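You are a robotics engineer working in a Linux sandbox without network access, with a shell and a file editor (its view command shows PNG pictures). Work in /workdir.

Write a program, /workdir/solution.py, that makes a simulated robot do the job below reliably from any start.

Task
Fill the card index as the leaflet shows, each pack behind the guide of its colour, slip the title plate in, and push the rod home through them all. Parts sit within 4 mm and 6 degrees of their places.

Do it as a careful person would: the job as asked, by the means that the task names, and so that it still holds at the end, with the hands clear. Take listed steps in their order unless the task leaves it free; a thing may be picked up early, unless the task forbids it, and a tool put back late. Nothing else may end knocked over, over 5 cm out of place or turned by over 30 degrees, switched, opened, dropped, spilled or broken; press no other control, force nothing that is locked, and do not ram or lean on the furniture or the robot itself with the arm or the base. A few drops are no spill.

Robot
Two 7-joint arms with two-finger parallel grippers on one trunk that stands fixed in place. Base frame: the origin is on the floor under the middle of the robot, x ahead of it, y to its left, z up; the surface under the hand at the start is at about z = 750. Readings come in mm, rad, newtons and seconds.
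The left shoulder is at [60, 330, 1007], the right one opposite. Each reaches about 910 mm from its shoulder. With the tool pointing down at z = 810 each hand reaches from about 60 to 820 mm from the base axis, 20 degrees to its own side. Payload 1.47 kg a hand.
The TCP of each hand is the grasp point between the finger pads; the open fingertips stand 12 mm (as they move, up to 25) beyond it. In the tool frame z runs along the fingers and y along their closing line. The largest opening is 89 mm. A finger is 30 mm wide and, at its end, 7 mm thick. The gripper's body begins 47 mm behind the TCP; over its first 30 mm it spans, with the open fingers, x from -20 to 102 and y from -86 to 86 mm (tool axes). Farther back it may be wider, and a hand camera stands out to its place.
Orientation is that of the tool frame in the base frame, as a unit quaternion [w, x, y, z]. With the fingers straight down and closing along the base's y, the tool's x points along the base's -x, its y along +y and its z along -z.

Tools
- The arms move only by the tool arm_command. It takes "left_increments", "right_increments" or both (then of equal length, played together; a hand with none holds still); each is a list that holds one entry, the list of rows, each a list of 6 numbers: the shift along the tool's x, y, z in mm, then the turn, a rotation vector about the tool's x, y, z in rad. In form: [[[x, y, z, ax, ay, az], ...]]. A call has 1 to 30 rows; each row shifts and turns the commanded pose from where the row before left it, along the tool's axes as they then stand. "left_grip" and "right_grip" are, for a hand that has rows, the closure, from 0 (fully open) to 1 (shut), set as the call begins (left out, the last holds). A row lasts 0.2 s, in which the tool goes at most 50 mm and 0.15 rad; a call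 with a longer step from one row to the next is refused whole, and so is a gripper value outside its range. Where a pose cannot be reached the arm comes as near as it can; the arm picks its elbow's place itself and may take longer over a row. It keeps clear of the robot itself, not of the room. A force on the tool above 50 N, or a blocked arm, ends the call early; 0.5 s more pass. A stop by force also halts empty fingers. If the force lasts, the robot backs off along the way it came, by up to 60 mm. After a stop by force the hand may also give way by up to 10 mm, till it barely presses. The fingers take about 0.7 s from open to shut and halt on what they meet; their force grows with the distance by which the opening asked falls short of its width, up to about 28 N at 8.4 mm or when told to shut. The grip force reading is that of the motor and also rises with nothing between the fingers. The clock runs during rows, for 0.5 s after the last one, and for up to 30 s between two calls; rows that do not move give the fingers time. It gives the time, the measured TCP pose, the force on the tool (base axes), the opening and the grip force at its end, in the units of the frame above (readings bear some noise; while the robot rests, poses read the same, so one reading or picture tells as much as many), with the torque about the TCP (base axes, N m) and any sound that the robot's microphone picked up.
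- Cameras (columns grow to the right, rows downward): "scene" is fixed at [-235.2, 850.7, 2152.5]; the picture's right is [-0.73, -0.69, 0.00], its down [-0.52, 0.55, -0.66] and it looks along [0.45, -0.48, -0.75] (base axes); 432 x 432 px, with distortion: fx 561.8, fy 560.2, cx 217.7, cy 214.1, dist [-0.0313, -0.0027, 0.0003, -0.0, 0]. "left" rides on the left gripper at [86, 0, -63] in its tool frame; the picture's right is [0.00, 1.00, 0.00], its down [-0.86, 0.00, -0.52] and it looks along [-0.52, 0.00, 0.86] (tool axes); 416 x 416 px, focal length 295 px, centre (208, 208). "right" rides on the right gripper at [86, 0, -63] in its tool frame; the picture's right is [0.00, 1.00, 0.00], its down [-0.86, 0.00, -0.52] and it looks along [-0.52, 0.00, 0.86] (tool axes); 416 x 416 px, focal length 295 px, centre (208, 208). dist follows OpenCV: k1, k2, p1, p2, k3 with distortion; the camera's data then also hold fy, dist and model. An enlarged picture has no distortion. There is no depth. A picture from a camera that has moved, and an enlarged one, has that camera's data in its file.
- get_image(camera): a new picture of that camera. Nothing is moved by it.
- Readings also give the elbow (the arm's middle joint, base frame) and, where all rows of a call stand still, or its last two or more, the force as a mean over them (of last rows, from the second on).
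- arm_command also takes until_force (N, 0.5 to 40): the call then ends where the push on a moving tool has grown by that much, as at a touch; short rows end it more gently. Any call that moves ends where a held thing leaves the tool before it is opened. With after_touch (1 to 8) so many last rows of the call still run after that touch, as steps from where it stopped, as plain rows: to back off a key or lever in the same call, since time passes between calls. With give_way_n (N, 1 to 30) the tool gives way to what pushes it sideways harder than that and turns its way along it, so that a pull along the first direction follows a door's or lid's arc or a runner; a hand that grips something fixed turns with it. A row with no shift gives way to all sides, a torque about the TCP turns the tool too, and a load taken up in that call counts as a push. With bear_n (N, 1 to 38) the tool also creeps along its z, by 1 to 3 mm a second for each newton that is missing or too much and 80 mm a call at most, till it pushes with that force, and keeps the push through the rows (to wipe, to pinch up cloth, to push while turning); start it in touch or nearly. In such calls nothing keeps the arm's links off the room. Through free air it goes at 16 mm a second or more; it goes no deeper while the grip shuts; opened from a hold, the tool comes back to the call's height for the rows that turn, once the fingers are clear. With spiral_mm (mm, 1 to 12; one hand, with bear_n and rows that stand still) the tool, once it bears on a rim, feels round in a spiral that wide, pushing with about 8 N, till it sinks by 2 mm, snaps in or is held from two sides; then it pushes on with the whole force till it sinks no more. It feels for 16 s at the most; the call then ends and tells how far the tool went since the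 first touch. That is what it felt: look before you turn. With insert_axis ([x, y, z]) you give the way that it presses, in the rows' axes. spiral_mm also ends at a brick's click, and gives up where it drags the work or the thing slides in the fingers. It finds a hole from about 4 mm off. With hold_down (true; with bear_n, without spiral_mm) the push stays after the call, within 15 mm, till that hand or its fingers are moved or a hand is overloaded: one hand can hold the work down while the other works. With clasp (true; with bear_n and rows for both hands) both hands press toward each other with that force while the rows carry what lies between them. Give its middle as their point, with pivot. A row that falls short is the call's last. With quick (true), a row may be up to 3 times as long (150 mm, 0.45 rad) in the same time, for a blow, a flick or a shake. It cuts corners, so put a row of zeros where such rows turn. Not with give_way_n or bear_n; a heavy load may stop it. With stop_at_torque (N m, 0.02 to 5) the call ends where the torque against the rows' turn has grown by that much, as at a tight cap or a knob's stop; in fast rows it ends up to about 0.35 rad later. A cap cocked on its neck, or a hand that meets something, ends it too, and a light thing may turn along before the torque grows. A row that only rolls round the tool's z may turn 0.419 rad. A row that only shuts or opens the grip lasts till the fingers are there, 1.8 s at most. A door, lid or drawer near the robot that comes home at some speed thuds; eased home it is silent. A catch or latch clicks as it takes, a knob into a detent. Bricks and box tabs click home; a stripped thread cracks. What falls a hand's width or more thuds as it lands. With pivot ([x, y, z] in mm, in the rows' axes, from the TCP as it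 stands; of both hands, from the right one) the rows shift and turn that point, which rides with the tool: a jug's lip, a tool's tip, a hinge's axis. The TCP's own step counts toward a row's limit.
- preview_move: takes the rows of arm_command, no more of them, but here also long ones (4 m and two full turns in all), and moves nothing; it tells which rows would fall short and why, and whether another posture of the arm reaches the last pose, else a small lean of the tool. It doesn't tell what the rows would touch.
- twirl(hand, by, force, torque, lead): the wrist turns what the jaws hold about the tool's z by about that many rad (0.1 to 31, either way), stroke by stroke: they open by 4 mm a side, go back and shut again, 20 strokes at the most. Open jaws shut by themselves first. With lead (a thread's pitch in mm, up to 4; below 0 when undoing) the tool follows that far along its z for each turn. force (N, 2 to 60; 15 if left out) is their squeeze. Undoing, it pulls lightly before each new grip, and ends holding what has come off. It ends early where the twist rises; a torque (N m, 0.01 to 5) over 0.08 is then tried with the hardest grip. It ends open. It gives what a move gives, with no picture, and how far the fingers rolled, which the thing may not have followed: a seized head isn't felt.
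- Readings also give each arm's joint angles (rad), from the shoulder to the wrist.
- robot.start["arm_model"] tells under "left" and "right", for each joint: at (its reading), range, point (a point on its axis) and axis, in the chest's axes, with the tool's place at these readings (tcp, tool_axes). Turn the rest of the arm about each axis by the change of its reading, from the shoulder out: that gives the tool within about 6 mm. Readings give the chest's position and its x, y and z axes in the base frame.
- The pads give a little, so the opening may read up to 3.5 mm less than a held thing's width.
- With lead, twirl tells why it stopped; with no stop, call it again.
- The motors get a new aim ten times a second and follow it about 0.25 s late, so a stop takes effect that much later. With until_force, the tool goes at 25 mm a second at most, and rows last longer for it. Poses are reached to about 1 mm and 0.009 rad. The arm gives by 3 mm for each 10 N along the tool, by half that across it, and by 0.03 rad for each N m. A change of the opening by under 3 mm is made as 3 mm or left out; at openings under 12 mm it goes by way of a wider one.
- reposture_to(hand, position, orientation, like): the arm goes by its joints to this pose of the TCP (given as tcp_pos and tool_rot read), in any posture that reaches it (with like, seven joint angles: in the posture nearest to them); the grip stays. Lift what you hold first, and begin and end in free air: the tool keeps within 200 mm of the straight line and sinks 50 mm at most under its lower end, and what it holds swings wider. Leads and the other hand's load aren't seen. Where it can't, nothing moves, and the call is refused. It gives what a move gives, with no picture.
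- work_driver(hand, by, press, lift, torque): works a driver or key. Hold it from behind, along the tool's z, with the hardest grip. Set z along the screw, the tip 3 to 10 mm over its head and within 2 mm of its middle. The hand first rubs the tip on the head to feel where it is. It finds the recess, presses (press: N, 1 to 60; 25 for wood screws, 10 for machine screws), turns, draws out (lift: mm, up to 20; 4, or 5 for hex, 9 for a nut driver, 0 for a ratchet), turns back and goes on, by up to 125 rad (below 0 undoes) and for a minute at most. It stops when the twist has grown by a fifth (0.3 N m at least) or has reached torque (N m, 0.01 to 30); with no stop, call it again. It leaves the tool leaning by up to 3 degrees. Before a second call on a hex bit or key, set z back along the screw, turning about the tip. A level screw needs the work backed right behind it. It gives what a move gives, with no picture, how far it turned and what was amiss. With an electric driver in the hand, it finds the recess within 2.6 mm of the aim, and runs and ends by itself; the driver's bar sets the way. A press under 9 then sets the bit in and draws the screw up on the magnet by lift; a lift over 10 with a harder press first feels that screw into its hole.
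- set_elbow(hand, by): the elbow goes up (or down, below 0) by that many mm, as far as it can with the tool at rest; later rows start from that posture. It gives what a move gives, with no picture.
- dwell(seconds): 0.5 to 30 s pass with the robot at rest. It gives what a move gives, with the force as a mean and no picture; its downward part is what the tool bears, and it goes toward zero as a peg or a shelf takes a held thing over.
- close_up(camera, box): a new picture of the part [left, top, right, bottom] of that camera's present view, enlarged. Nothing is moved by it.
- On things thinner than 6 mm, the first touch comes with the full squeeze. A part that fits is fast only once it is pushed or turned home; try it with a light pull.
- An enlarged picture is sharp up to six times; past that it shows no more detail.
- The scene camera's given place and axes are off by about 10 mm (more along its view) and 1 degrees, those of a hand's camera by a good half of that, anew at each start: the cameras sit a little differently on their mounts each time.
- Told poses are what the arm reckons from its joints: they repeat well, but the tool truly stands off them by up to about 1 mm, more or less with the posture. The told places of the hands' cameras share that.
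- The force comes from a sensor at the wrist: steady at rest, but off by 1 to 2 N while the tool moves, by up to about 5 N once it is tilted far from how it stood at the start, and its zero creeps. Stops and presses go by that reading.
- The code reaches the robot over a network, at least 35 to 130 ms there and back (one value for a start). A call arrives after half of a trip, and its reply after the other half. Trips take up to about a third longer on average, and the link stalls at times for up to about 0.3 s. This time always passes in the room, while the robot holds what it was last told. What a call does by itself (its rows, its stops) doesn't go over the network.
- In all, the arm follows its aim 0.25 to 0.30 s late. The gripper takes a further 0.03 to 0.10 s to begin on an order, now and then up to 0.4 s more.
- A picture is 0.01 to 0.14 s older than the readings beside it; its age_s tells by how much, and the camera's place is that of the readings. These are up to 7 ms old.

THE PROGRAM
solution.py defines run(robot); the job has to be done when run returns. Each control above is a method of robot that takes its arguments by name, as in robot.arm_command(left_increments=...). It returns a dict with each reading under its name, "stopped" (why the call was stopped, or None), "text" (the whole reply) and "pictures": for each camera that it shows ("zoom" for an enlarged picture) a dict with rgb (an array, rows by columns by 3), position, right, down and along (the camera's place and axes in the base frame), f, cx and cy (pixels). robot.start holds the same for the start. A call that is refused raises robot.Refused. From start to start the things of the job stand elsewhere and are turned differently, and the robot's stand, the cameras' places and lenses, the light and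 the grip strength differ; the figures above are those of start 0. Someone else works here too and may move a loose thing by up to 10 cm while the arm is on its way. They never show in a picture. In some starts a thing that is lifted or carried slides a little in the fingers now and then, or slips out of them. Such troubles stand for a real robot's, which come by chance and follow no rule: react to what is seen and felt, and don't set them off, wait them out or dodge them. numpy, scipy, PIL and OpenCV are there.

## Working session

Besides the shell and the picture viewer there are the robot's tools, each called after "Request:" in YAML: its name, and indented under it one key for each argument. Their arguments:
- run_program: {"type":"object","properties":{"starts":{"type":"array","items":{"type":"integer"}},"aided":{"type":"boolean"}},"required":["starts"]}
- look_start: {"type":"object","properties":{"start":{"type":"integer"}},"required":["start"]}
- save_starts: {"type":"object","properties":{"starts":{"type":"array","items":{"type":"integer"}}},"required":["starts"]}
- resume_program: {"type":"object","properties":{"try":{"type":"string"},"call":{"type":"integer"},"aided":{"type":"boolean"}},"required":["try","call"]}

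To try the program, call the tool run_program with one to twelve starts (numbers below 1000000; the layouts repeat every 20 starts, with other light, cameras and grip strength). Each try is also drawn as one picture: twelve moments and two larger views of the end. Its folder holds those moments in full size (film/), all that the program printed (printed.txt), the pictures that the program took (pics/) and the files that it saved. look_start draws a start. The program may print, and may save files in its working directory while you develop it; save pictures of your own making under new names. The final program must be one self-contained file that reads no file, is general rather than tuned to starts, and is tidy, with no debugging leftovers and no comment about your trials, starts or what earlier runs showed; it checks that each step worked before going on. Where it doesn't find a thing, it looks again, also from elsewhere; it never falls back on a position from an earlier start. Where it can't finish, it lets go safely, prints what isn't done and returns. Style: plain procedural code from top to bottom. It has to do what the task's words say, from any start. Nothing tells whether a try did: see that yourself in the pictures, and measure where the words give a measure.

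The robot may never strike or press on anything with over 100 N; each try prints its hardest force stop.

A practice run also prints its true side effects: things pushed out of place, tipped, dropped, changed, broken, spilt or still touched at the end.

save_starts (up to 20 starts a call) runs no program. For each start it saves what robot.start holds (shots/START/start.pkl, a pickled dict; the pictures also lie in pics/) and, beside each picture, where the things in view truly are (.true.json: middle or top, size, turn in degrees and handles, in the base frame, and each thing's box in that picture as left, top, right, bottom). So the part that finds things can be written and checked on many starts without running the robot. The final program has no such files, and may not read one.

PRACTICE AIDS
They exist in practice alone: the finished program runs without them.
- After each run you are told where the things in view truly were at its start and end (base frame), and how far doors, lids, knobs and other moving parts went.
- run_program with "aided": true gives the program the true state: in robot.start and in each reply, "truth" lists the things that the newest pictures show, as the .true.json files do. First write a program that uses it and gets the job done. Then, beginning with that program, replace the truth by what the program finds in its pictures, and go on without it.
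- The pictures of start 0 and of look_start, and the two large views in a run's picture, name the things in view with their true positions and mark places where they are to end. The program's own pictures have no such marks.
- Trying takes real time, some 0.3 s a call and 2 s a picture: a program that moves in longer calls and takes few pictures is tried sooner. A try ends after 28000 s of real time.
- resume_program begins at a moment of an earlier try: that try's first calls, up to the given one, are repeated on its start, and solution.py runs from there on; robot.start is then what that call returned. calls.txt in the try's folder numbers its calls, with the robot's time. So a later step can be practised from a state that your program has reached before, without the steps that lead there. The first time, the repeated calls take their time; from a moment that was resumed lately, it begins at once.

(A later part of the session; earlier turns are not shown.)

View /workdir/v/scenes1.png

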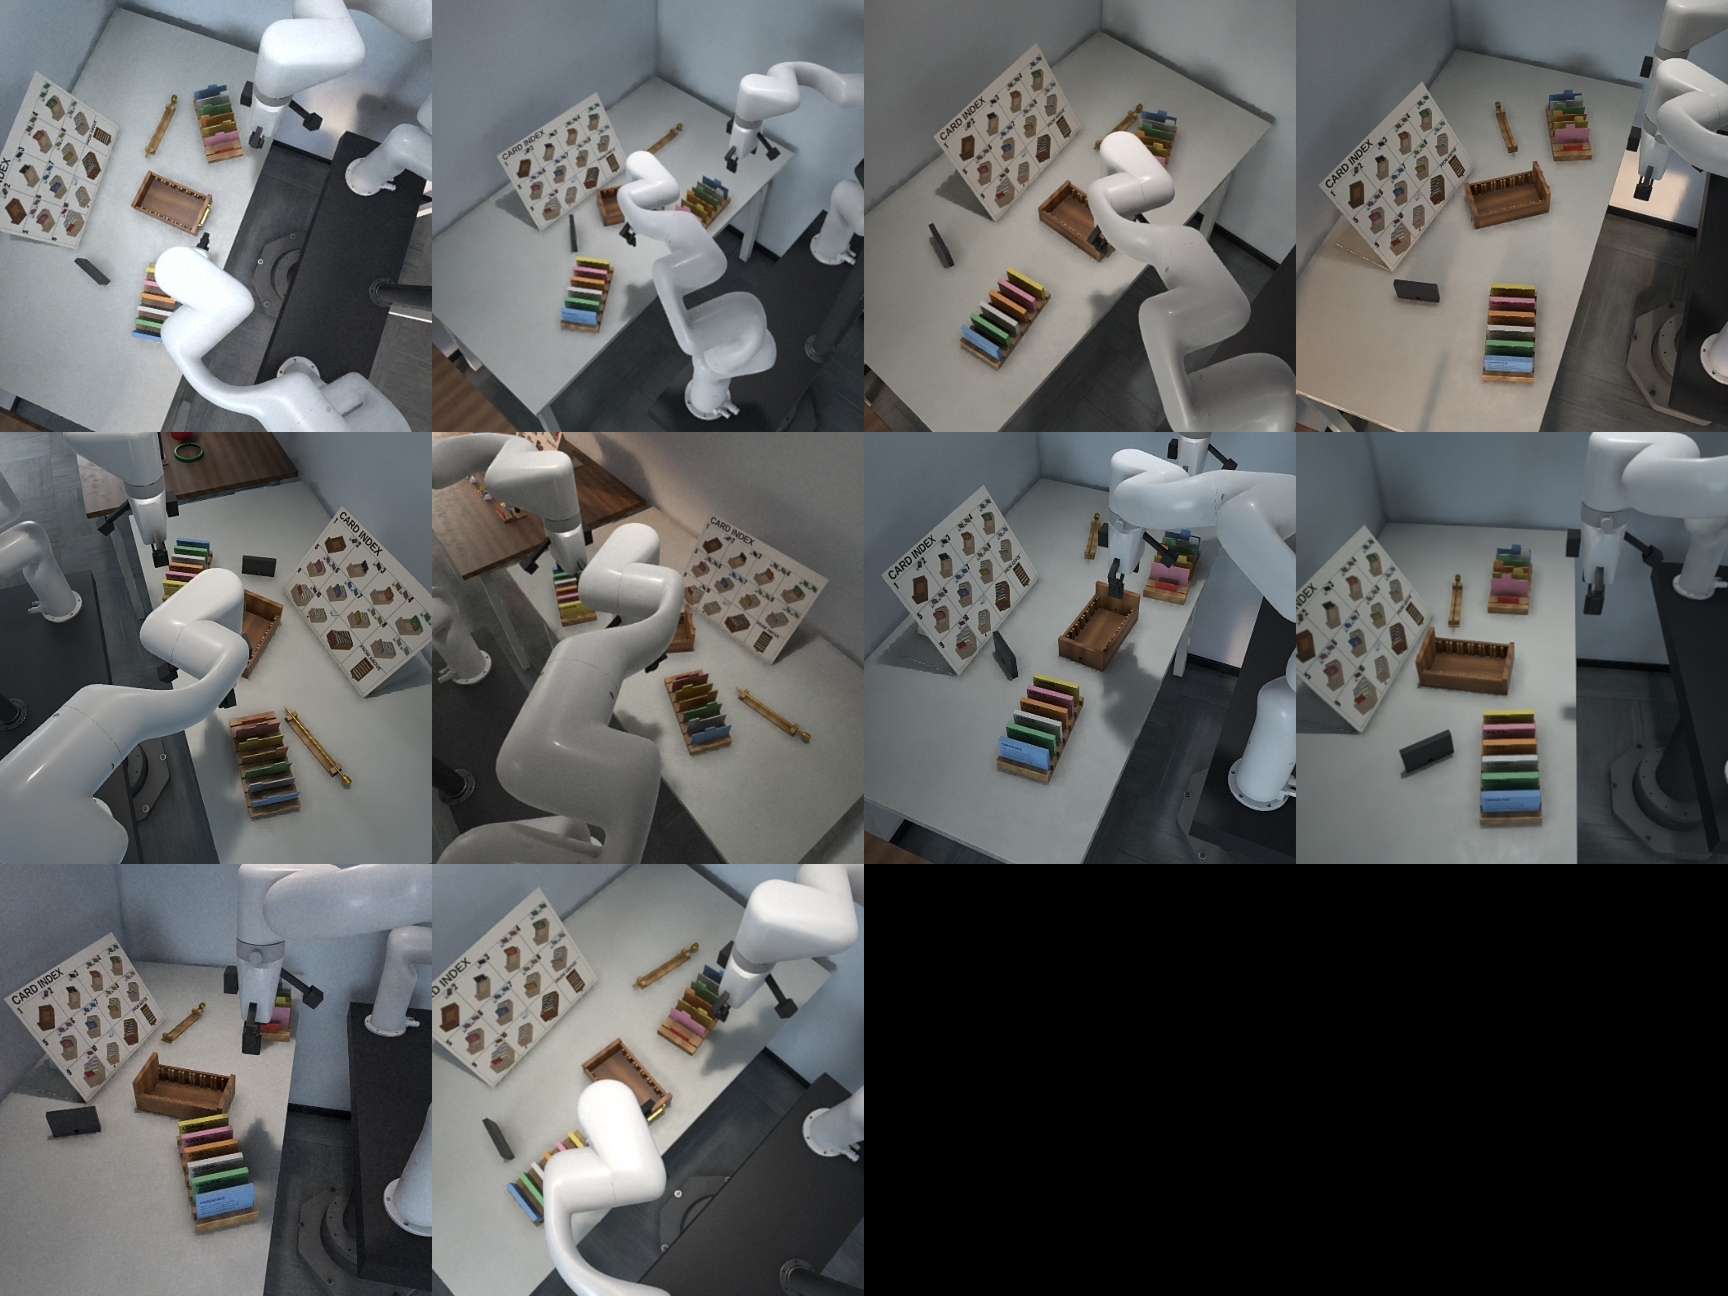

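Request:
look_start:
  start: 9

```text
time_s: 0.0
left_tcp_pos: [408.6, 217.2, 1090.9]
left_tool_rot: [0.0, 0.0, 1.0, 0.0]
left_ft_force: [0.0, 0.0, 0.0]
left_moment: [0.0, 0.0, 0.0]
left_grip_width: 88.9
left_gripper_force: 0.1
left_joint angles: [0.642, -0.391, -0.26, 2.056, -0.099, 1.464, -2.731]
left_elbow: [16.1, 380.2, 1297.0]
right_tcp_pos: [359.8, -154.6, 1090.9]
right_tool_rot: [0.0, -0.001, 1.0, 0.0]
right_ft_force: [0.0, 0.0, 0.0]
right_moment: [0.0, 0.0, 0.0]
right_grip_width: 88.9
right_gripper_force: 0.0
right_joint angles: [1.012, -0.48, -0.365, 2.107, -0.166, 1.489, -2.443]
right_elbow: [27.1, -418.0, 1290.1]
chest position: [-0.0, 0.1, 1006.9]
chest axes: [[1.0, 0.0004, 0.0], [-0.0004, 1.0, 0.0], [0.0, 0.0, 1.0]]
pictures: runs/002_start9/pics/000_scene.png, runs/002_start9/pics/000_right.png, runs/002_start9/pics/000_left.png
```

```bash
cd /workdir && mkdir -p dev && cat > dev/base.py <<'EOF'
import numpy as np, cv2, pickle, os, time
from scipy.spatial.transform import Rotation as Rot
from PIL import Image

S = {}
def upd(r):
    S['r'] = r
    for h in ('left','right'):
        if h+'_tcp_pos' in r:
            S[h] = (np.array(r[h+'_tcp_pos'],float), qmat(r[h+'_tool_rot']))
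    return r
def qmat(q): return Rot.from_quat([q[1],q[2],q[3],q[0]]).as_matrix()
def matq(R):
    q = Rot.from_matrix(R).as_quat(); return [float(q[3]),float(q[0]),float(q[1]),float(q[2])]
def Rz(a): return Rot.from_euler('z',a,degrees=True).as_matrix()
def Ry(a): return Rot.from_euler('y',a,degrees=True).as_matrix()
def Rx(a): return Rot.from_euler('x',a,degrees=True).as_matrix()
DOWN = np.diag([-1.,1,-1])
def rows_to(p0,R0,p1,R1,step=45,ang=0.14):
    rv = Rot.from_matrix(R0.T@R1).as_rotvec()
    n = max(1,int(np.ceil(max(np.linalg.norm(p1-p0)/step, np.linalg.norm(rv)/ang))))
    rows=[]; R=R0
    for i in range(n):
        rows.append([*map(float,R.T@(p1-p0)/n),*map(float,rv/n)])
        R = R@Rot.from_rotvec(rv/n).as_matrix()
    return rows
def move(robot,h,p,R,grip=None,step=45,**kw):
    p0,R0 = S[h]
    rows = rows_to(p0,R0,np.array(p,float),R,step)
    for i in range(0,len(rows),30):
        a={h+'_increments':[rows[i:i+30]]}
        if grip is not None: a[h+'_grip']=grip
        r=upd(robot.arm_command(**a,**kw))
    return r
CAM_P=np.array([86.,0,-63]); 
CAM_R=np.array([[0,1,0],[-0.856,0,-0.517],[-0.517,0,0.856]]).T
def cam_pose(target,dist,az,el):
    """tool pose whose camera looks at target; az = heading of view, el = downward angle"""
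    al=np.array([np.cos(np.radians(el))*np.cos(np.radians(az)),np.cos(np.radians(el))*np.sin(np.radians(az)),-np.sin(np.radians(el))])
    right=np.array([-np.sin(np.radians(az)),np.cos(np.radians(az)),0])
    down=np.cross(al,right)
    C=np.column_stack([right,down,al])
    R=C@CAM_R.T
    R=Rot.from_matrix(R).as_matrix()
    return np.array(target)-dist*al-R@CAM_P,R
def save(name,pic,flip=False):
    a=np.asarray(pic['rgb']).astype(np.uint8)
    Image.fromarray(a[::-1,::-1] if flip else a).save(name+'.png')
    pickle.dump(pic,open(name+'.pkl','wb'))
EOF
cat dev/base.py > solution.py && cat >> solution.py <<'EOF'

def run(robot):
    upd(robot.start)
    print(os.getcwd(), os.listdir('.'))
    print(robot.start.keys())
    print(robot.start.get('truth'))
    r=robot.close_up(camera='scene',box=[85,10,285,140])
    print(r['text']); print(r.keys(), r['pictures'].keys())
    save('leaf_scene',r['pictures']['zoom'])
    p,R=cam_pose([830,0,900],420,0,35)
    r=move(robot,'left',p,R)
    print(r['text']); print(r.keys(), r['pictures'].keys())
    r=robot.get_image(camera='left'); print(r['text'])
    save('leaf',r['pictures']['left'],True)
    for i,b in enumerate([[0,0,208,208],[208,0,416,208],[0,208,208,416],[208,208,416,416]]):
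        r=robot.close_up(camera='left',box=b)
        save(f'leaf{i}',r['pictures']['zoom'],True)
EOF
```

```text
(no output)
```

Request:
run_program:
  starts: [6]
  aided: true

```text
start 6: the program ran to its end; ended at 3 s after 7 calls; force stops 0; side effects: none; picture: runs/003_start6/film.png
truly, at the start (base frame, mm): index case middle [441.0, -33.0, 794.0], turned 124.0 degrees; index pack middle [329.0, 288.0, 795.0], turned 8.0 degrees; tab guide middle [366.0, -359.0, 805.0], turned -19.0 degrees; index pack middle [344.0, 181.0, 795.0], turned 8.0 degrees; tab guide middle [397.0, -268.0, 805.0], turned -19.0 degrees; index pack middle [318.0, 359.0, 795.0], turned 8.0 degrees; tab guide middle [355.0, -389.0, 805.0], turned -19.0 degrees; index pack middle [339.0, 217.0, 795.0], turned 8.0 degrees; tab guide middle [407.0, -238.0, 805.0], turned -19.0 degrees; index pack middle [324.0, 324.0, 795.0], turned 8.0 degrees; tab guide middle [376.0, -329.0, 805.0], turned -19.0 degrees; index pack middle [334.0, 252.0, 795.0], turned 8.0 degrees; tab guide middle [386.0, -299.0, 805.0], turned -19.0 degrees; back stop middle [520.0, 372.0, 785.0], turned -23.0 degrees; title plate middle [417.0, -208.0, 778.0], turned -19.0 degrees; brass rod middle [570.0, -279.0, 770.0], turned -16.0 degrees
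truly, at the end (base frame, mm): index case middle [441.0, -33.0, 794.0], turned 124.0 degrees; index pack middle [329.0, 288.0, 795.0], turned 8.0 degrees; tab guide middle [366.0, -359.0, 805.0], turned -19.0 degrees; index pack middle [344.0, 181.0, 795.0], turned 8.0 degrees; tab guide middle [397.0, -268.0, 805.0], turned -19.0 degrees; tab guide middle [355.0, -389.0, 805.0], turned -19.0 degrees; index pack middle [339.0, 217.0, 795.0], turned 8.0 degrees; tab guide middle [407.0, -238.0, 805.0], turned -19.0 degrees; index pack middle [324.0, 324.0, 795.0], turned 8.0 degrees; tab guide middle [376.0, -329.0, 805.0], turned -19.0 degrees; index pack middle [334.0, 252.0, 795.0], turned 8.0 degrees; tab guide middle [386.0, -299.0, 805.0], turned -19.0 degrees; back stop middle [520.0, 372.0, 785.0], turned -23.0 degrees; title plate middle [417.0, -208.0, 778.0], turned -19.0 degrees; brass rod middle [570.0, -279.0, 770.0], turned -16.0 degrees; guide sorter middle [386.0, -299.0, 763.0], turned -19.0 degrees
e', 'centre': [407.0, -238.0, 805.0], 'size': [105.0, 2.0, 94.0], 'yaw': -19.0, 'tilt': 0, 'foot_top_z': [758.0, 852.0]}, {'name': 'index pack', 'centre': [324.0, 324.0, 795.0], 'size': [105.0, 12.0, 74.0], 'yaw': 8.0, 'tilt': 0, 'foot_top_z': [758.0, 832.0]}, {'name': 'tab guide', 'centre': [376.0, -329.0, 805.0], 'size': [105.0, 2.0, 94.0], 'yaw': -19.0, 'tilt': 0, 'foot_top_z': [758.0, 852.0]}, {'name': 'index pack', 'centre': [334.0, 252.0, 795.0], 'size': [105.0, 12.0, 74.0], 'yaw': 8.0, 'tilt': 0, 'foot_top_z': [758.0, 832.0]}, {'name': 'tab guide', 'centre': [386.0, -299.0, 805.0], 'size': [105.0, 2.0, 94.0], 'yaw': -19.0, 'tilt': 0, 'foot_top_z': [758.0, 852.0]}, {'name': 'back stop', 'centre': [520.0, 372.0, 785.0], 'size': [105.0, 14.0, 70.0],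 'yaw': -23.0, 'tilt': 0, 'foot_top_z': [750.0, 820.0]}, {'name': 'title plate', 'centre': [417.0, -208.0, 778.0], 'size': [60.0, 2.0, 40.0], 'yaw': -19.0, 'tilt': 0, 'foot_top_z': [758.0, 798.0]}, {'name': 'brass rod', 'centre': [570.0, -279.0, 770.0], 'size': [18.0, 235.0, 18.0], 'yaw': -16.0, 'tilt': 15, 'foot_top_z': [759.0, 781.0]}]
2.14 times; it has an f, cx and cy of its own
dict_keys(['stopped', 'text', '2.14 times; it has an f, cx and cy of its own', 'truth', 'pictures']) dict_keys(['zoom'])
time_s: 1.9
left_tcp_pos: [590.6, -0.7, 1118.7]
left_tool_rot: [0.204, 0.0, 0.979, 0.002]
left_ft_force: [0.0, 0.0, 0.6]
left_moment: [0.01, 0.03, -0.02]
left_grip_width: 88.8
left_gripper_force: 0.0
left_joint angles: [0.698, 0.253, -0.07, 1.415, -0.246, 1.15, -2.443]
left_elbow: [156.9, 253.0, 1278.0]
right_tcp_pos: [379.7, -264.1, 1081.2]
right_tool_rot: [0.001, -0.001, 1.0, 0.0]
right_ft_force: [-0.2, 0.1, -0.1]
right_moment: [-0.02, -0.02, 0.0]
right_grip_width: 88.8
right_gripper_force: 0.0
right_joint angles: [1.285, -0.777, -0.707, 2.162, -0.475, 1.614, -2.428]
right_elbow: [43.2, -508.9, 1244.1]
left joints allow a turn about the tool's z of: [0.524, -5.585]
chest position: [0.2, -0.0, 1007.0]
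chest axes: [[1.0, 0.0, 0.0], [0.0, 1.0, 0.0], [0.0, 0.0, 1.0]]
dict_keys(['stopped', 'text', 'time_s', 'left_tcp_pos', 'left_tool_rot', 'left_ft_force', 'left_moment', 'left_grip_width', 'left_gripper_force', 'left_joint angles', 'left_elbow', 'right_tcp_pos', 'right_tool_rot', 'right_ft_force', 'right_moment', 'right_grip_width', 'right_gripper_force', 'right_joint angles', 'right_elbow', "left joints allow a turn about the tool's z of", 'chest position', 'chest axes', 'truth', 'pictures']) dict_keys([])
taken
```

```bash
cd /workdir && ls -R runs/003_start6; head -c 600 runs/003_start6/printed.txt; cat runs/003_start6/calls.txt | cut -c1-300; ls
```

```text
runs/003_start6:
calls.txt
film
film.png
leaf.pkl
leaf.png
leaf0.pkl
leaf0.png
leaf1.pkl
leaf1.png
leaf2.pkl
leaf2.png
leaf3.pkl
leaf3.png
leaf_scene.pkl
leaf_scene.png
pics
printed.txt
solution.py

runs/003_start6/film:
00_0s.png
01_0s.png
02_0s.png
03_0s.png
04_0s.png
05_0s.png
06_3s.png
07_3s.png
08_3s.png
09_3s.png
10_3s.png
11_3s.png

runs/003_start6/pics:
000_left.json
000_left.png
000_right.json
000_right.png
000_scene.json
000_scene.png
001_zoom.json
001_zoom.png
003_left.json
003_left.png
004_zoom.json
004_zoom.png
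005_zoom.json
005_zoom.png
006_zoom.json
006_zoom.png
007_zoom.json
007_zoom.png
/workdir/runs/003_start6 ['.link', 'solution.py', 'printed.txt', 'pics']
dict_keys(['stopped', 'text', 'time_s', 'left_tcp_pos', 'left_tool_rot', 'left_ft_force', 'left_moment', 'left_grip_width', 'left_gripper_force', 'left_joint angles', 'left_elbow', 'right_tcp_pos', 'right_tool_rot', 'right_ft_force', 'right_moment', 'right_grip_width', 'right_gripper_force', 'right_joint angles', 'right_elbow', 'chest position', 'chest axes', 'truth', 'pictures', 'arm_model'])
[{'name': 'index case', 'centre': [441.0, -33.0, 794.0], 'size': [123.0, 220.0, 88.0], 'yaw': 124.0, 'tilt': 0, 'foot_top_z': [7501 0.1 s close_up
2 1.9 s arm_command
3 2.0 s get_image
4 2.2 s close_up
5 2.3 s close_up
6 2.5 s close_up
7 2.7 s close_up
dev
pics
runs
shots
solution.py
start0
v
```

View /workdir/runs/003_start6/leaf_scene.png

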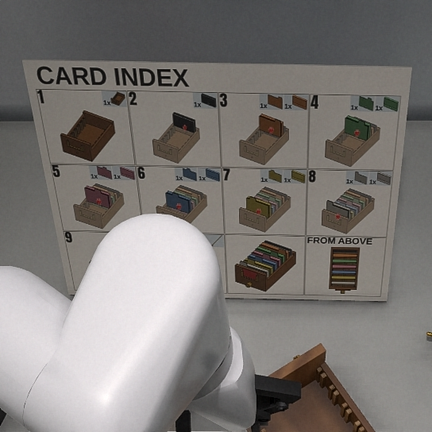

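View /workdir/runs/003_start6/leaf.png

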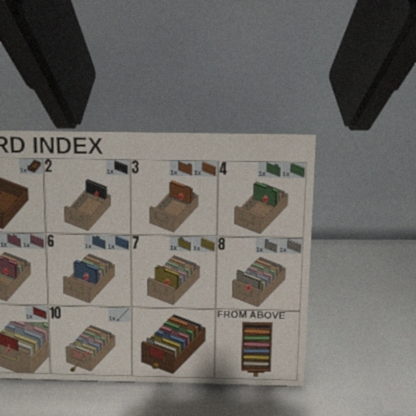

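View /workdir/runs/003_start6/film.png

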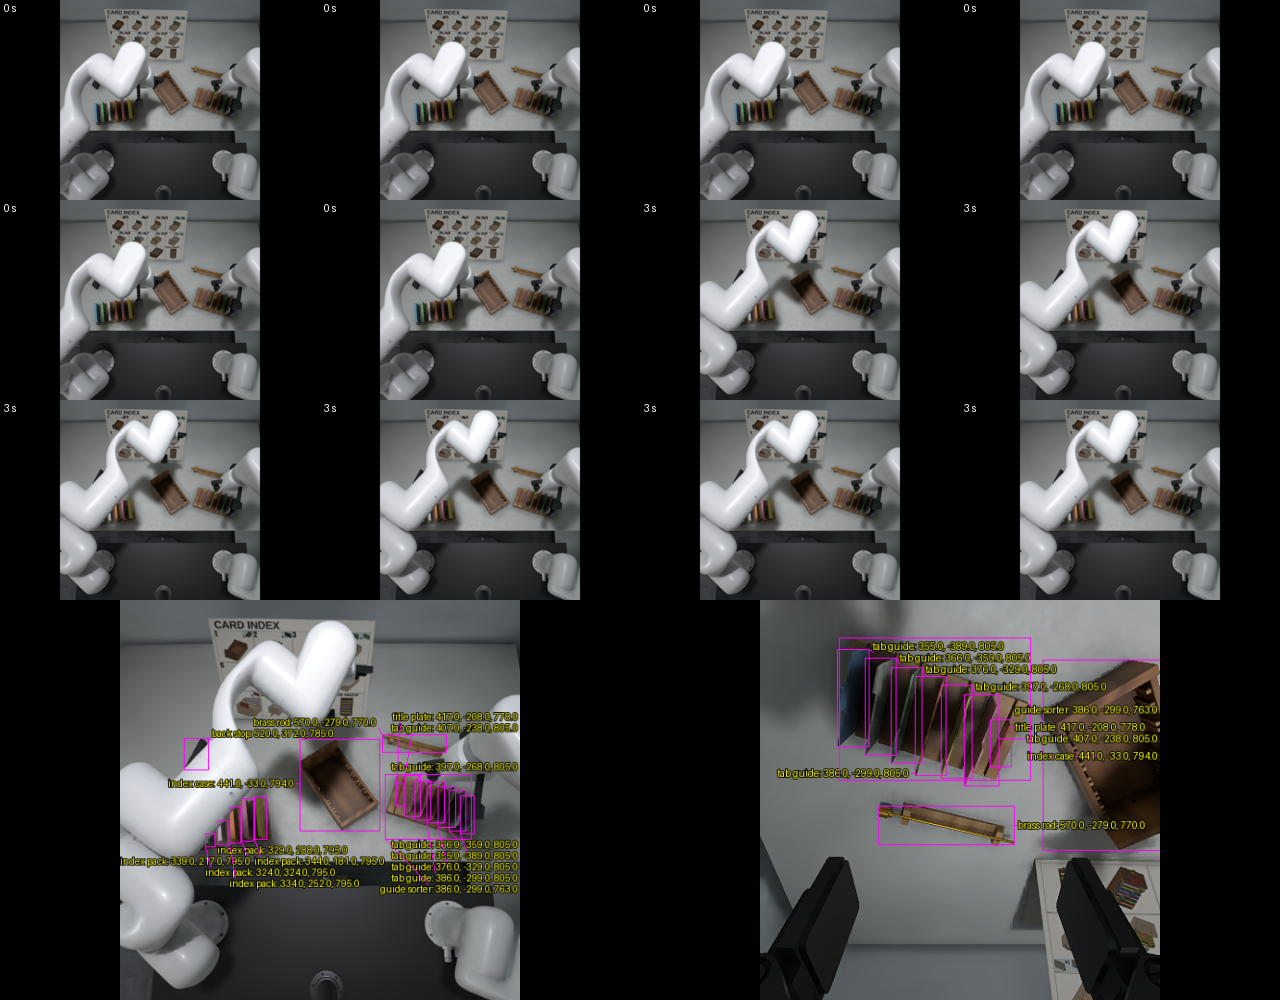

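```bash
cd /workdir && cat dev/base.py > solution.py && cat >> solution.py <<'EOF'

def run(robot):
    upd(robot.start)
    p,R=cam_pose([830,70,900],420,0,35)
    r=move(robot,'left',p,R)
    r=robot.get_image(camera='left')
    save('leaf',r['pictures']['left'],True)
    M=Image.new('RGB',(416*4,416*3))
    for j in range(3):
        for i in range(4):
            cx=416-(55+i*88); cy=416-(197+j*75)
            r=robot.close_up(camera='left',box=[max(0,cx-50),max(0,cy-50),min(416,cx+50),min(416,cy+50)])
            a=r['pictures']['zoom']['rgb']
            M.paste(Image.fromarray(a[::-1,::-1]),(i*416,j*416))
    M.save('cells.png')
EOF
```

```text
(no output)
```

Request:
run_program:
  starts: [6]

```text
start 6: the program ran to its end; ended at 3 s after 14 calls; force stops 0; side effects: none; picture: runs/004_start6/film.png
truly, at the start (base frame, mm): index case middle [441.0, -33.0, 794.0], turned 124.0 degrees; index pack middle [329.0, 288.0, 795.0], turned 8.0 degrees; tab guide middle [366.0, -359.0, 805.0], turned -19.0 degrees; index pack middle [344.0, 181.0, 795.0], turned 8.0 degrees; tab guide middle [397.0, -268.0, 805.0], turned -19.0 degrees; index pack middle [318.0, 359.0, 795.0], turned 8.0 degrees; tab guide middle [355.0, -389.0, 805.0], turned -19.0 degrees; index pack middle [339.0, 217.0, 795.0], turned 8.0 degrees; tab guide middle [407.0, -238.0, 805.0], turned -19.0 degrees; index pack middle [324.0, 324.0, 795.0], turned 8.0 degrees; tab guide middle [376.0, -329.0, 805.0], turned -19.0 degrees; index pack middle [334.0, 252.0, 795.0], turned 8.0 degrees; tab guide middle [386.0, -299.0, 805.0], turned -19.0 degrees; back stop middle [520.0, 372.0, 785.0], turned -23.0 degrees; title plate middle [417.0, -208.0, 778.0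], turned -19.0 degrees; brass rod middle [570.0, -279.0, 770.0], turned -16.0 degrees
truly, at the end (base frame, mm): index case middle [441.0, -33.0, 794.0], turned 124.0 degrees; index pack middle [329.0, 288.0, 795.0], turned 8.0 degrees; tab guide middle [366.0, -359.0, 805.0], turned -19.0 degrees; index pack middle [344.0, 181.0, 795.0], turned 8.0 degrees; tab guide middle [397.0, -268.0, 805.0], turned -19.0 degrees; index pack middle [318.0, 359.0, 795.0], turned 8.0 degrees; tab guide middle [355.0, -389.0, 805.0], turned -19.0 degrees; index pack middle [339.0, 217.0, 795.0], turned 8.0 degrees; tab guide middle [407.0, -238.0, 805.0], turned -19.0 degrees; index pack middle [324.0, 324.0, 795.0], turned 8.0 degrees; tab guide middle [376.0, -329.0, 805.0], turned -19.0 degrees; index pack middle [334.0, 252.0, 795.0], turned 8.0 degrees; tab guide middle [386.0, -299.0, 805.0], turned -19.0 degrees; back stop middle [520.0, 372.0, 785.0], turned -23.0 degrees; title plate middle [417.0, -208.0, 778.0], turned -19.0 degrees; brass rod middle [570.0, -279.0, 770.0], turned -16.0 degrees
```

View /workdir/runs/004_start6/cells.png

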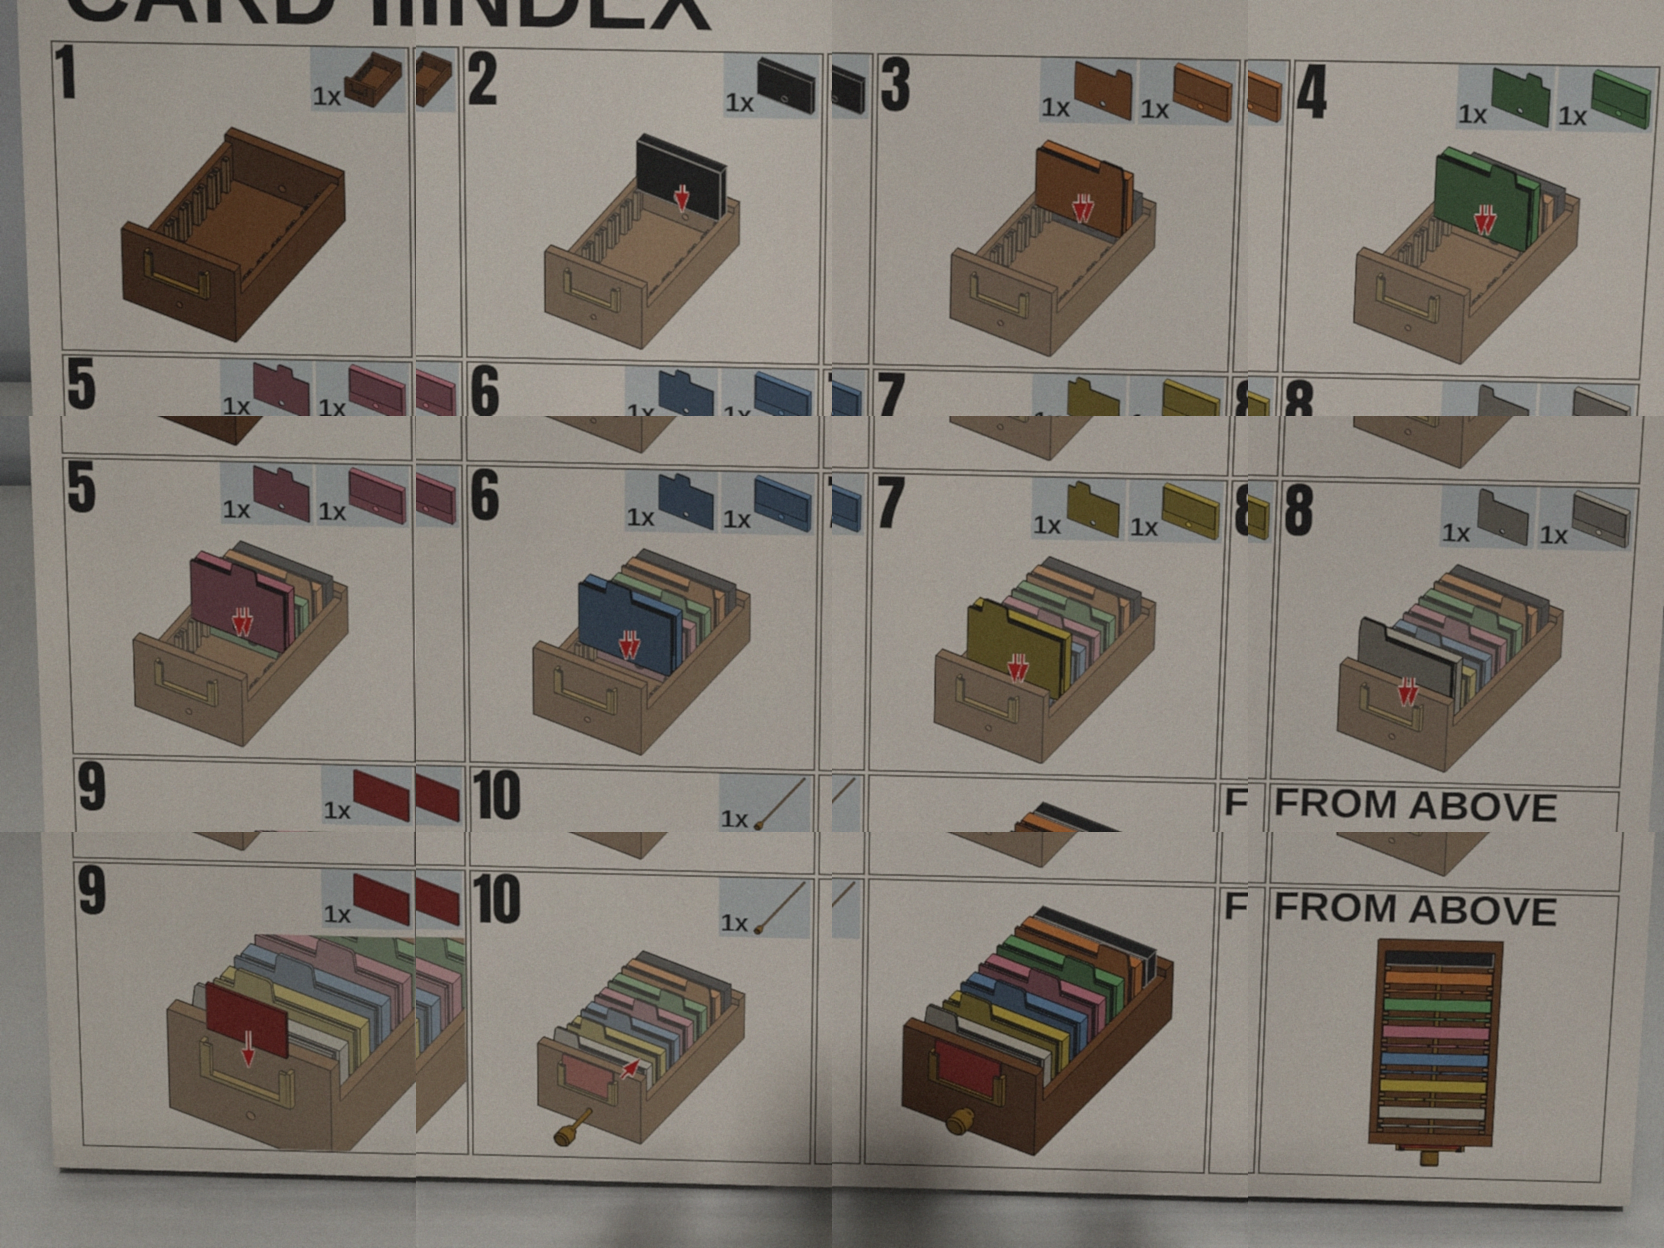

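```bash
cd /workdir && cat >> dev/base.py <<'EOF'
def big(robot,cam,name,box=(0,0,416,416),n=2,flip=True):
    """tile n x n close-ups into one large picture"""
    l,t,r_,b=box; w=(r_-l)/n; hh=(b-t)/n
    tiles=[]
    for j in range(n):
        row=[]
        for i in range(n):
            r=robot.close_up(camera=cam,box=[l+i*w,t+j*hh,l+(i+1)*w,t+(j+1)*hh])
            row.append(r['pictures']['zoom'])
        tiles.append(row)
    pic=dict(tiles[0][0]); pic['rgb']=np.vstack([np.hstack([p['rgb'] for p in row]) for row in tiles])
    pic['tiles']=[[{k:v for k,v in p.items() if k!='rgb'} for p in row] for row in tiles]
    pic['tool']=S.get(cam)
    save(name,pic,flip)
    return pic
def truth(r,name): return [t for t in r['truth'] if t['name']==name]
EOF
cat dev/base.py > solution.py && cat >> solution.py <<'EOF'

def run(robot):
    upd(robot.start)
    c=truth(robot.start,'index case')[0]; C=np.array(c['centre']); yaw=c['yaw']
    print(c)
    move(robot,'right',[300,-450,1100],DOWN)
    az=yaw+90
    p,R=cam_pose(C,260,az,88); r=move(robot,'left',p,R); print(r['stopped'],p,r['left_tcp_pos'])
    big(robot,'left','case_top',(52,52,364,364),3)
    F=C+Rz(yaw)@[0,-104,0]
    p,R=cam_pose(F,230,az,40); r=move(robot,'left',p,R); print(r['stopped'],p,r['left_tcp_pos'])
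    big(robot,'left','case_front',(104,104,312,312),3)
    p,R=cam_pose(F+[0,0,10],210,az,80); r=move(robot,'left',p,R); print(r['stopped'],p,r['left_tcp_pos'])
    big(robot,'left','case_front_top',(104,104,312,312),3)
    p,R=cam_pose(C,260,az+90,50); r=move(robot,'left',p,R); print(r['stopped'],p,r['left_tcp_pos'])
    big(robot,'left','case_side',(52,52,364,364),3)
    print(r.get('truth'))
EOF
```

```text
(no output)
```

Request:
run_program:
  starts: [10]
  aided: true

```text
start 10: the program ran to its end; ended at 17 s after 41 calls; force stops 0; side effects: none; picture: runs/005_start10/film.png
truly, at the start (base frame, mm): index case middle [594.0, -15.0, 794.0], turned -92.0 degrees; index pack middle [512.0, 291.0, 795.0], turned 11.0 degrees; tab guide middle [602.0, -364.0, 805.0], turned 35.0 degrees; index pack middle [532.0, 185.0, 795.0], turned 11.0 degrees; tab guide middle [548.0, -285.0, 805.0], turned 35.0 degrees; index pack middle [499.0, 362.0, 795.0], turned 11.0 degrees; tab guide middle [620.0, -391.0, 805.0], turned 35.0 degrees; index pack middle [525.0, 220.0, 795.0], turned 11.0 degrees; tab guide middle [529.0, -259.0, 805.0], turned 35.0 degrees; index pack middle [505.0, 326.0, 795.0], turned 11.0 degrees; tab guide middle [584.0, -338.0, 805.0], turned 35.0 degrees; index pack middle [519.0, 255.0, 795.0], turned 11.0 degrees; tab guide middle [566.0, -312.0, 805.0], turned 35.0 degrees; back stop middle [738.0, 263.0, 785.0], turned -19.0 degrees; title plate middle [511.0, -233.0, 778.0], turned 35.0 degrees; brass rod middle [737.0, -241.0, 770.0], turned -1.0 degrees
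truly, at the end (base frame, mm): index case middle [594.0, -15.0, 794.0], turned -92.0 degrees; index pack middle [512.0, 291.0, 795.0], turned 11.0 degrees; tab guide middle [602.0, -364.0, 805.0], turned 35.0 degrees; index pack middle [532.0, 185.0, 795.0], turned 11.0 degrees; tab guide middle [548.0, -285.0, 805.0], turned 35.0 degrees; index pack middle [499.0, 362.0, 795.0], turned 11.0 degrees; tab guide middle [620.0, -391.0, 805.0], turned 35.0 degrees; index pack middle [525.0, 220.0, 795.0], turned 11.0 degrees; tab guide middle [529.0, -259.0, 805.0], turned 35.0 degrees; index pack middle [505.0, 326.0, 795.0], turned 11.0 degrees; tab guide middle [584.0, -338.0, 805.0], turned 35.0 degrees; index pack middle [519.0, 255.0, 795.0], turned 11.0 degrees; tab guide middle [566.0, -312.0, 805.0], turned 35.0 degrees; back stop middle [738.0, 263.0, 785.0], turned -19.0 degrees; title plate middle [511.0, -233.0, 778.0], turned 35.0 degrees; brass rod middle [737.0, -241.0, 770.0], turned -1.0 degrees
9.35778104 -16.23472092 956.94521259] [577.8, 26.8, 976.5]
None [415.67153547  -8.7726328  910.03996899] [414.9, -8.7, 910.6]
None [511.09037938 -12.10473225 921.04290484] [511.8, -12.5, 920.8]
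None [591.47188761 -87.39566662 944.18427223] [589.6, -87.4, 944.5]
[{'name': 'index case', 'centre': [594.0, -15.0, 794.0], 'size': [123.0, 220.0, 88.0], 'yaw': -92.0, 'tilt': 0, 'foot_top_z': [750.0, 838.0]}, {'name': 'index pack', 'centre': [512.0, 291.0, 795.0], 'size': [105.0, 12.0, 74.0], 'yaw': 11.0, 'tilt': 0, 'foot_top_z': [758.0, 832.0]}, {'name': 'tab guide', 'centre': [602.0, -364.0, 805.0], 'size': [105.0, 2.0, 94.0], 'yaw': 35.0, 'tilt': 0, 'foot_top_z': [758.0, 852.0]}, {'name': 'index pack', 'centre': [532.0, 185.0, 795.0], 'size': [105.0, 12.0, 74.0], 'yaw': 11.0, 'tilt': 0, 'foot_top_z': [758.0, 832.0]}, {'name': 'tab guide', 'centre': [548.0, -285.0, 805.0], 'size': [105.0, 2.0, 94.0], 'yaw': 35.0, 'tilt': 0, 'foot_top_z': [758.0, 852.0]}, {'name': 'index pack', 'centre': [499.0, 362.0, 795.0], 'size': [105.0, 12.0, 74.0], 'yaw': 11.0, 'tilt': 0, 'foot_top_z': [758.0, 832.0]}, {'name': 'tab guide', 'centre': [620.0, -391.0, 805.0], 'size': [105.0, 2.0, 94.0], 'yaw': 35.0, 'tilt': 0, 'foot_top_z': [758.0, 852.0]}, {'name': 'index pack', 'centre': [525.0, 220.0, 795.0], 'size': [105.0, 12.0, 74.0], 'yaw': 11.0, 'tilt': 0, 'foot_top_z': [758.0, 832.0]}, {'name': 'tab guide', 'centre': [529.0, -259.0, 805.0], 'size': [105.0, 2.0, 94.0], 'yaw': 35.0, 'tilt': 0, 'foot_top_z': [758.0, 852.0]}, {'name': 'index pack', 'centre': [505.0, 326.0, 795.0], 'size': [105.0, 12.0, 74.0], 'yaw': 11.0, 'tilt': 0, 'foot_top_z': [758.0, 832.0]}, {'name': 'tab guide', 'centre': [584.0, -338.0, 805.0], 'size': [105.0, 2.0, 94.0], 'yaw': 35.0, 'tilt': 0, 'foot_top_z': [758.0, 852.0]}, {'name': 'index pack', 'centre': [519.0, 255.0, 795.0], 'size': [105.0, 12.0, 74.0], 'yaw': 11.0, 'tilt': 0, 'foot_top_z': [758.0, 832.0]}, {'name': 'tab guide', 'centre': [566.0, -312.0, 805.0],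 'size': [105.0, 2.0, 94.0], 'yaw': 35.0, 'tilt': 0, 'foot_top_z': [758.0, 852.0]}, {'name': 'back stop', 'centre': [738.0, 263.0, 785.0], 'size': [105.0, 14.0, 70.0], 'yaw': -19.0, 'tilt': 0, 'foot_top_z': [750.0, 820.0]}, {'name': 'title plate', 'centre': [511.0, -233.0, 778.0], 'size': [60.0, 2.0, 40.0], 'yaw': 35.0, 'tilt': 0, 'foot_top_z': [758.0, 798.0]}, {'name': 'brass rod', 'centre': [737.0, -241.0, 770.0], 'size': [18.0, 235.0, 18.0], 'yaw': -1.0, 'tilt': 15, 'foot_top_z': [759.0, 781.0]}]
```

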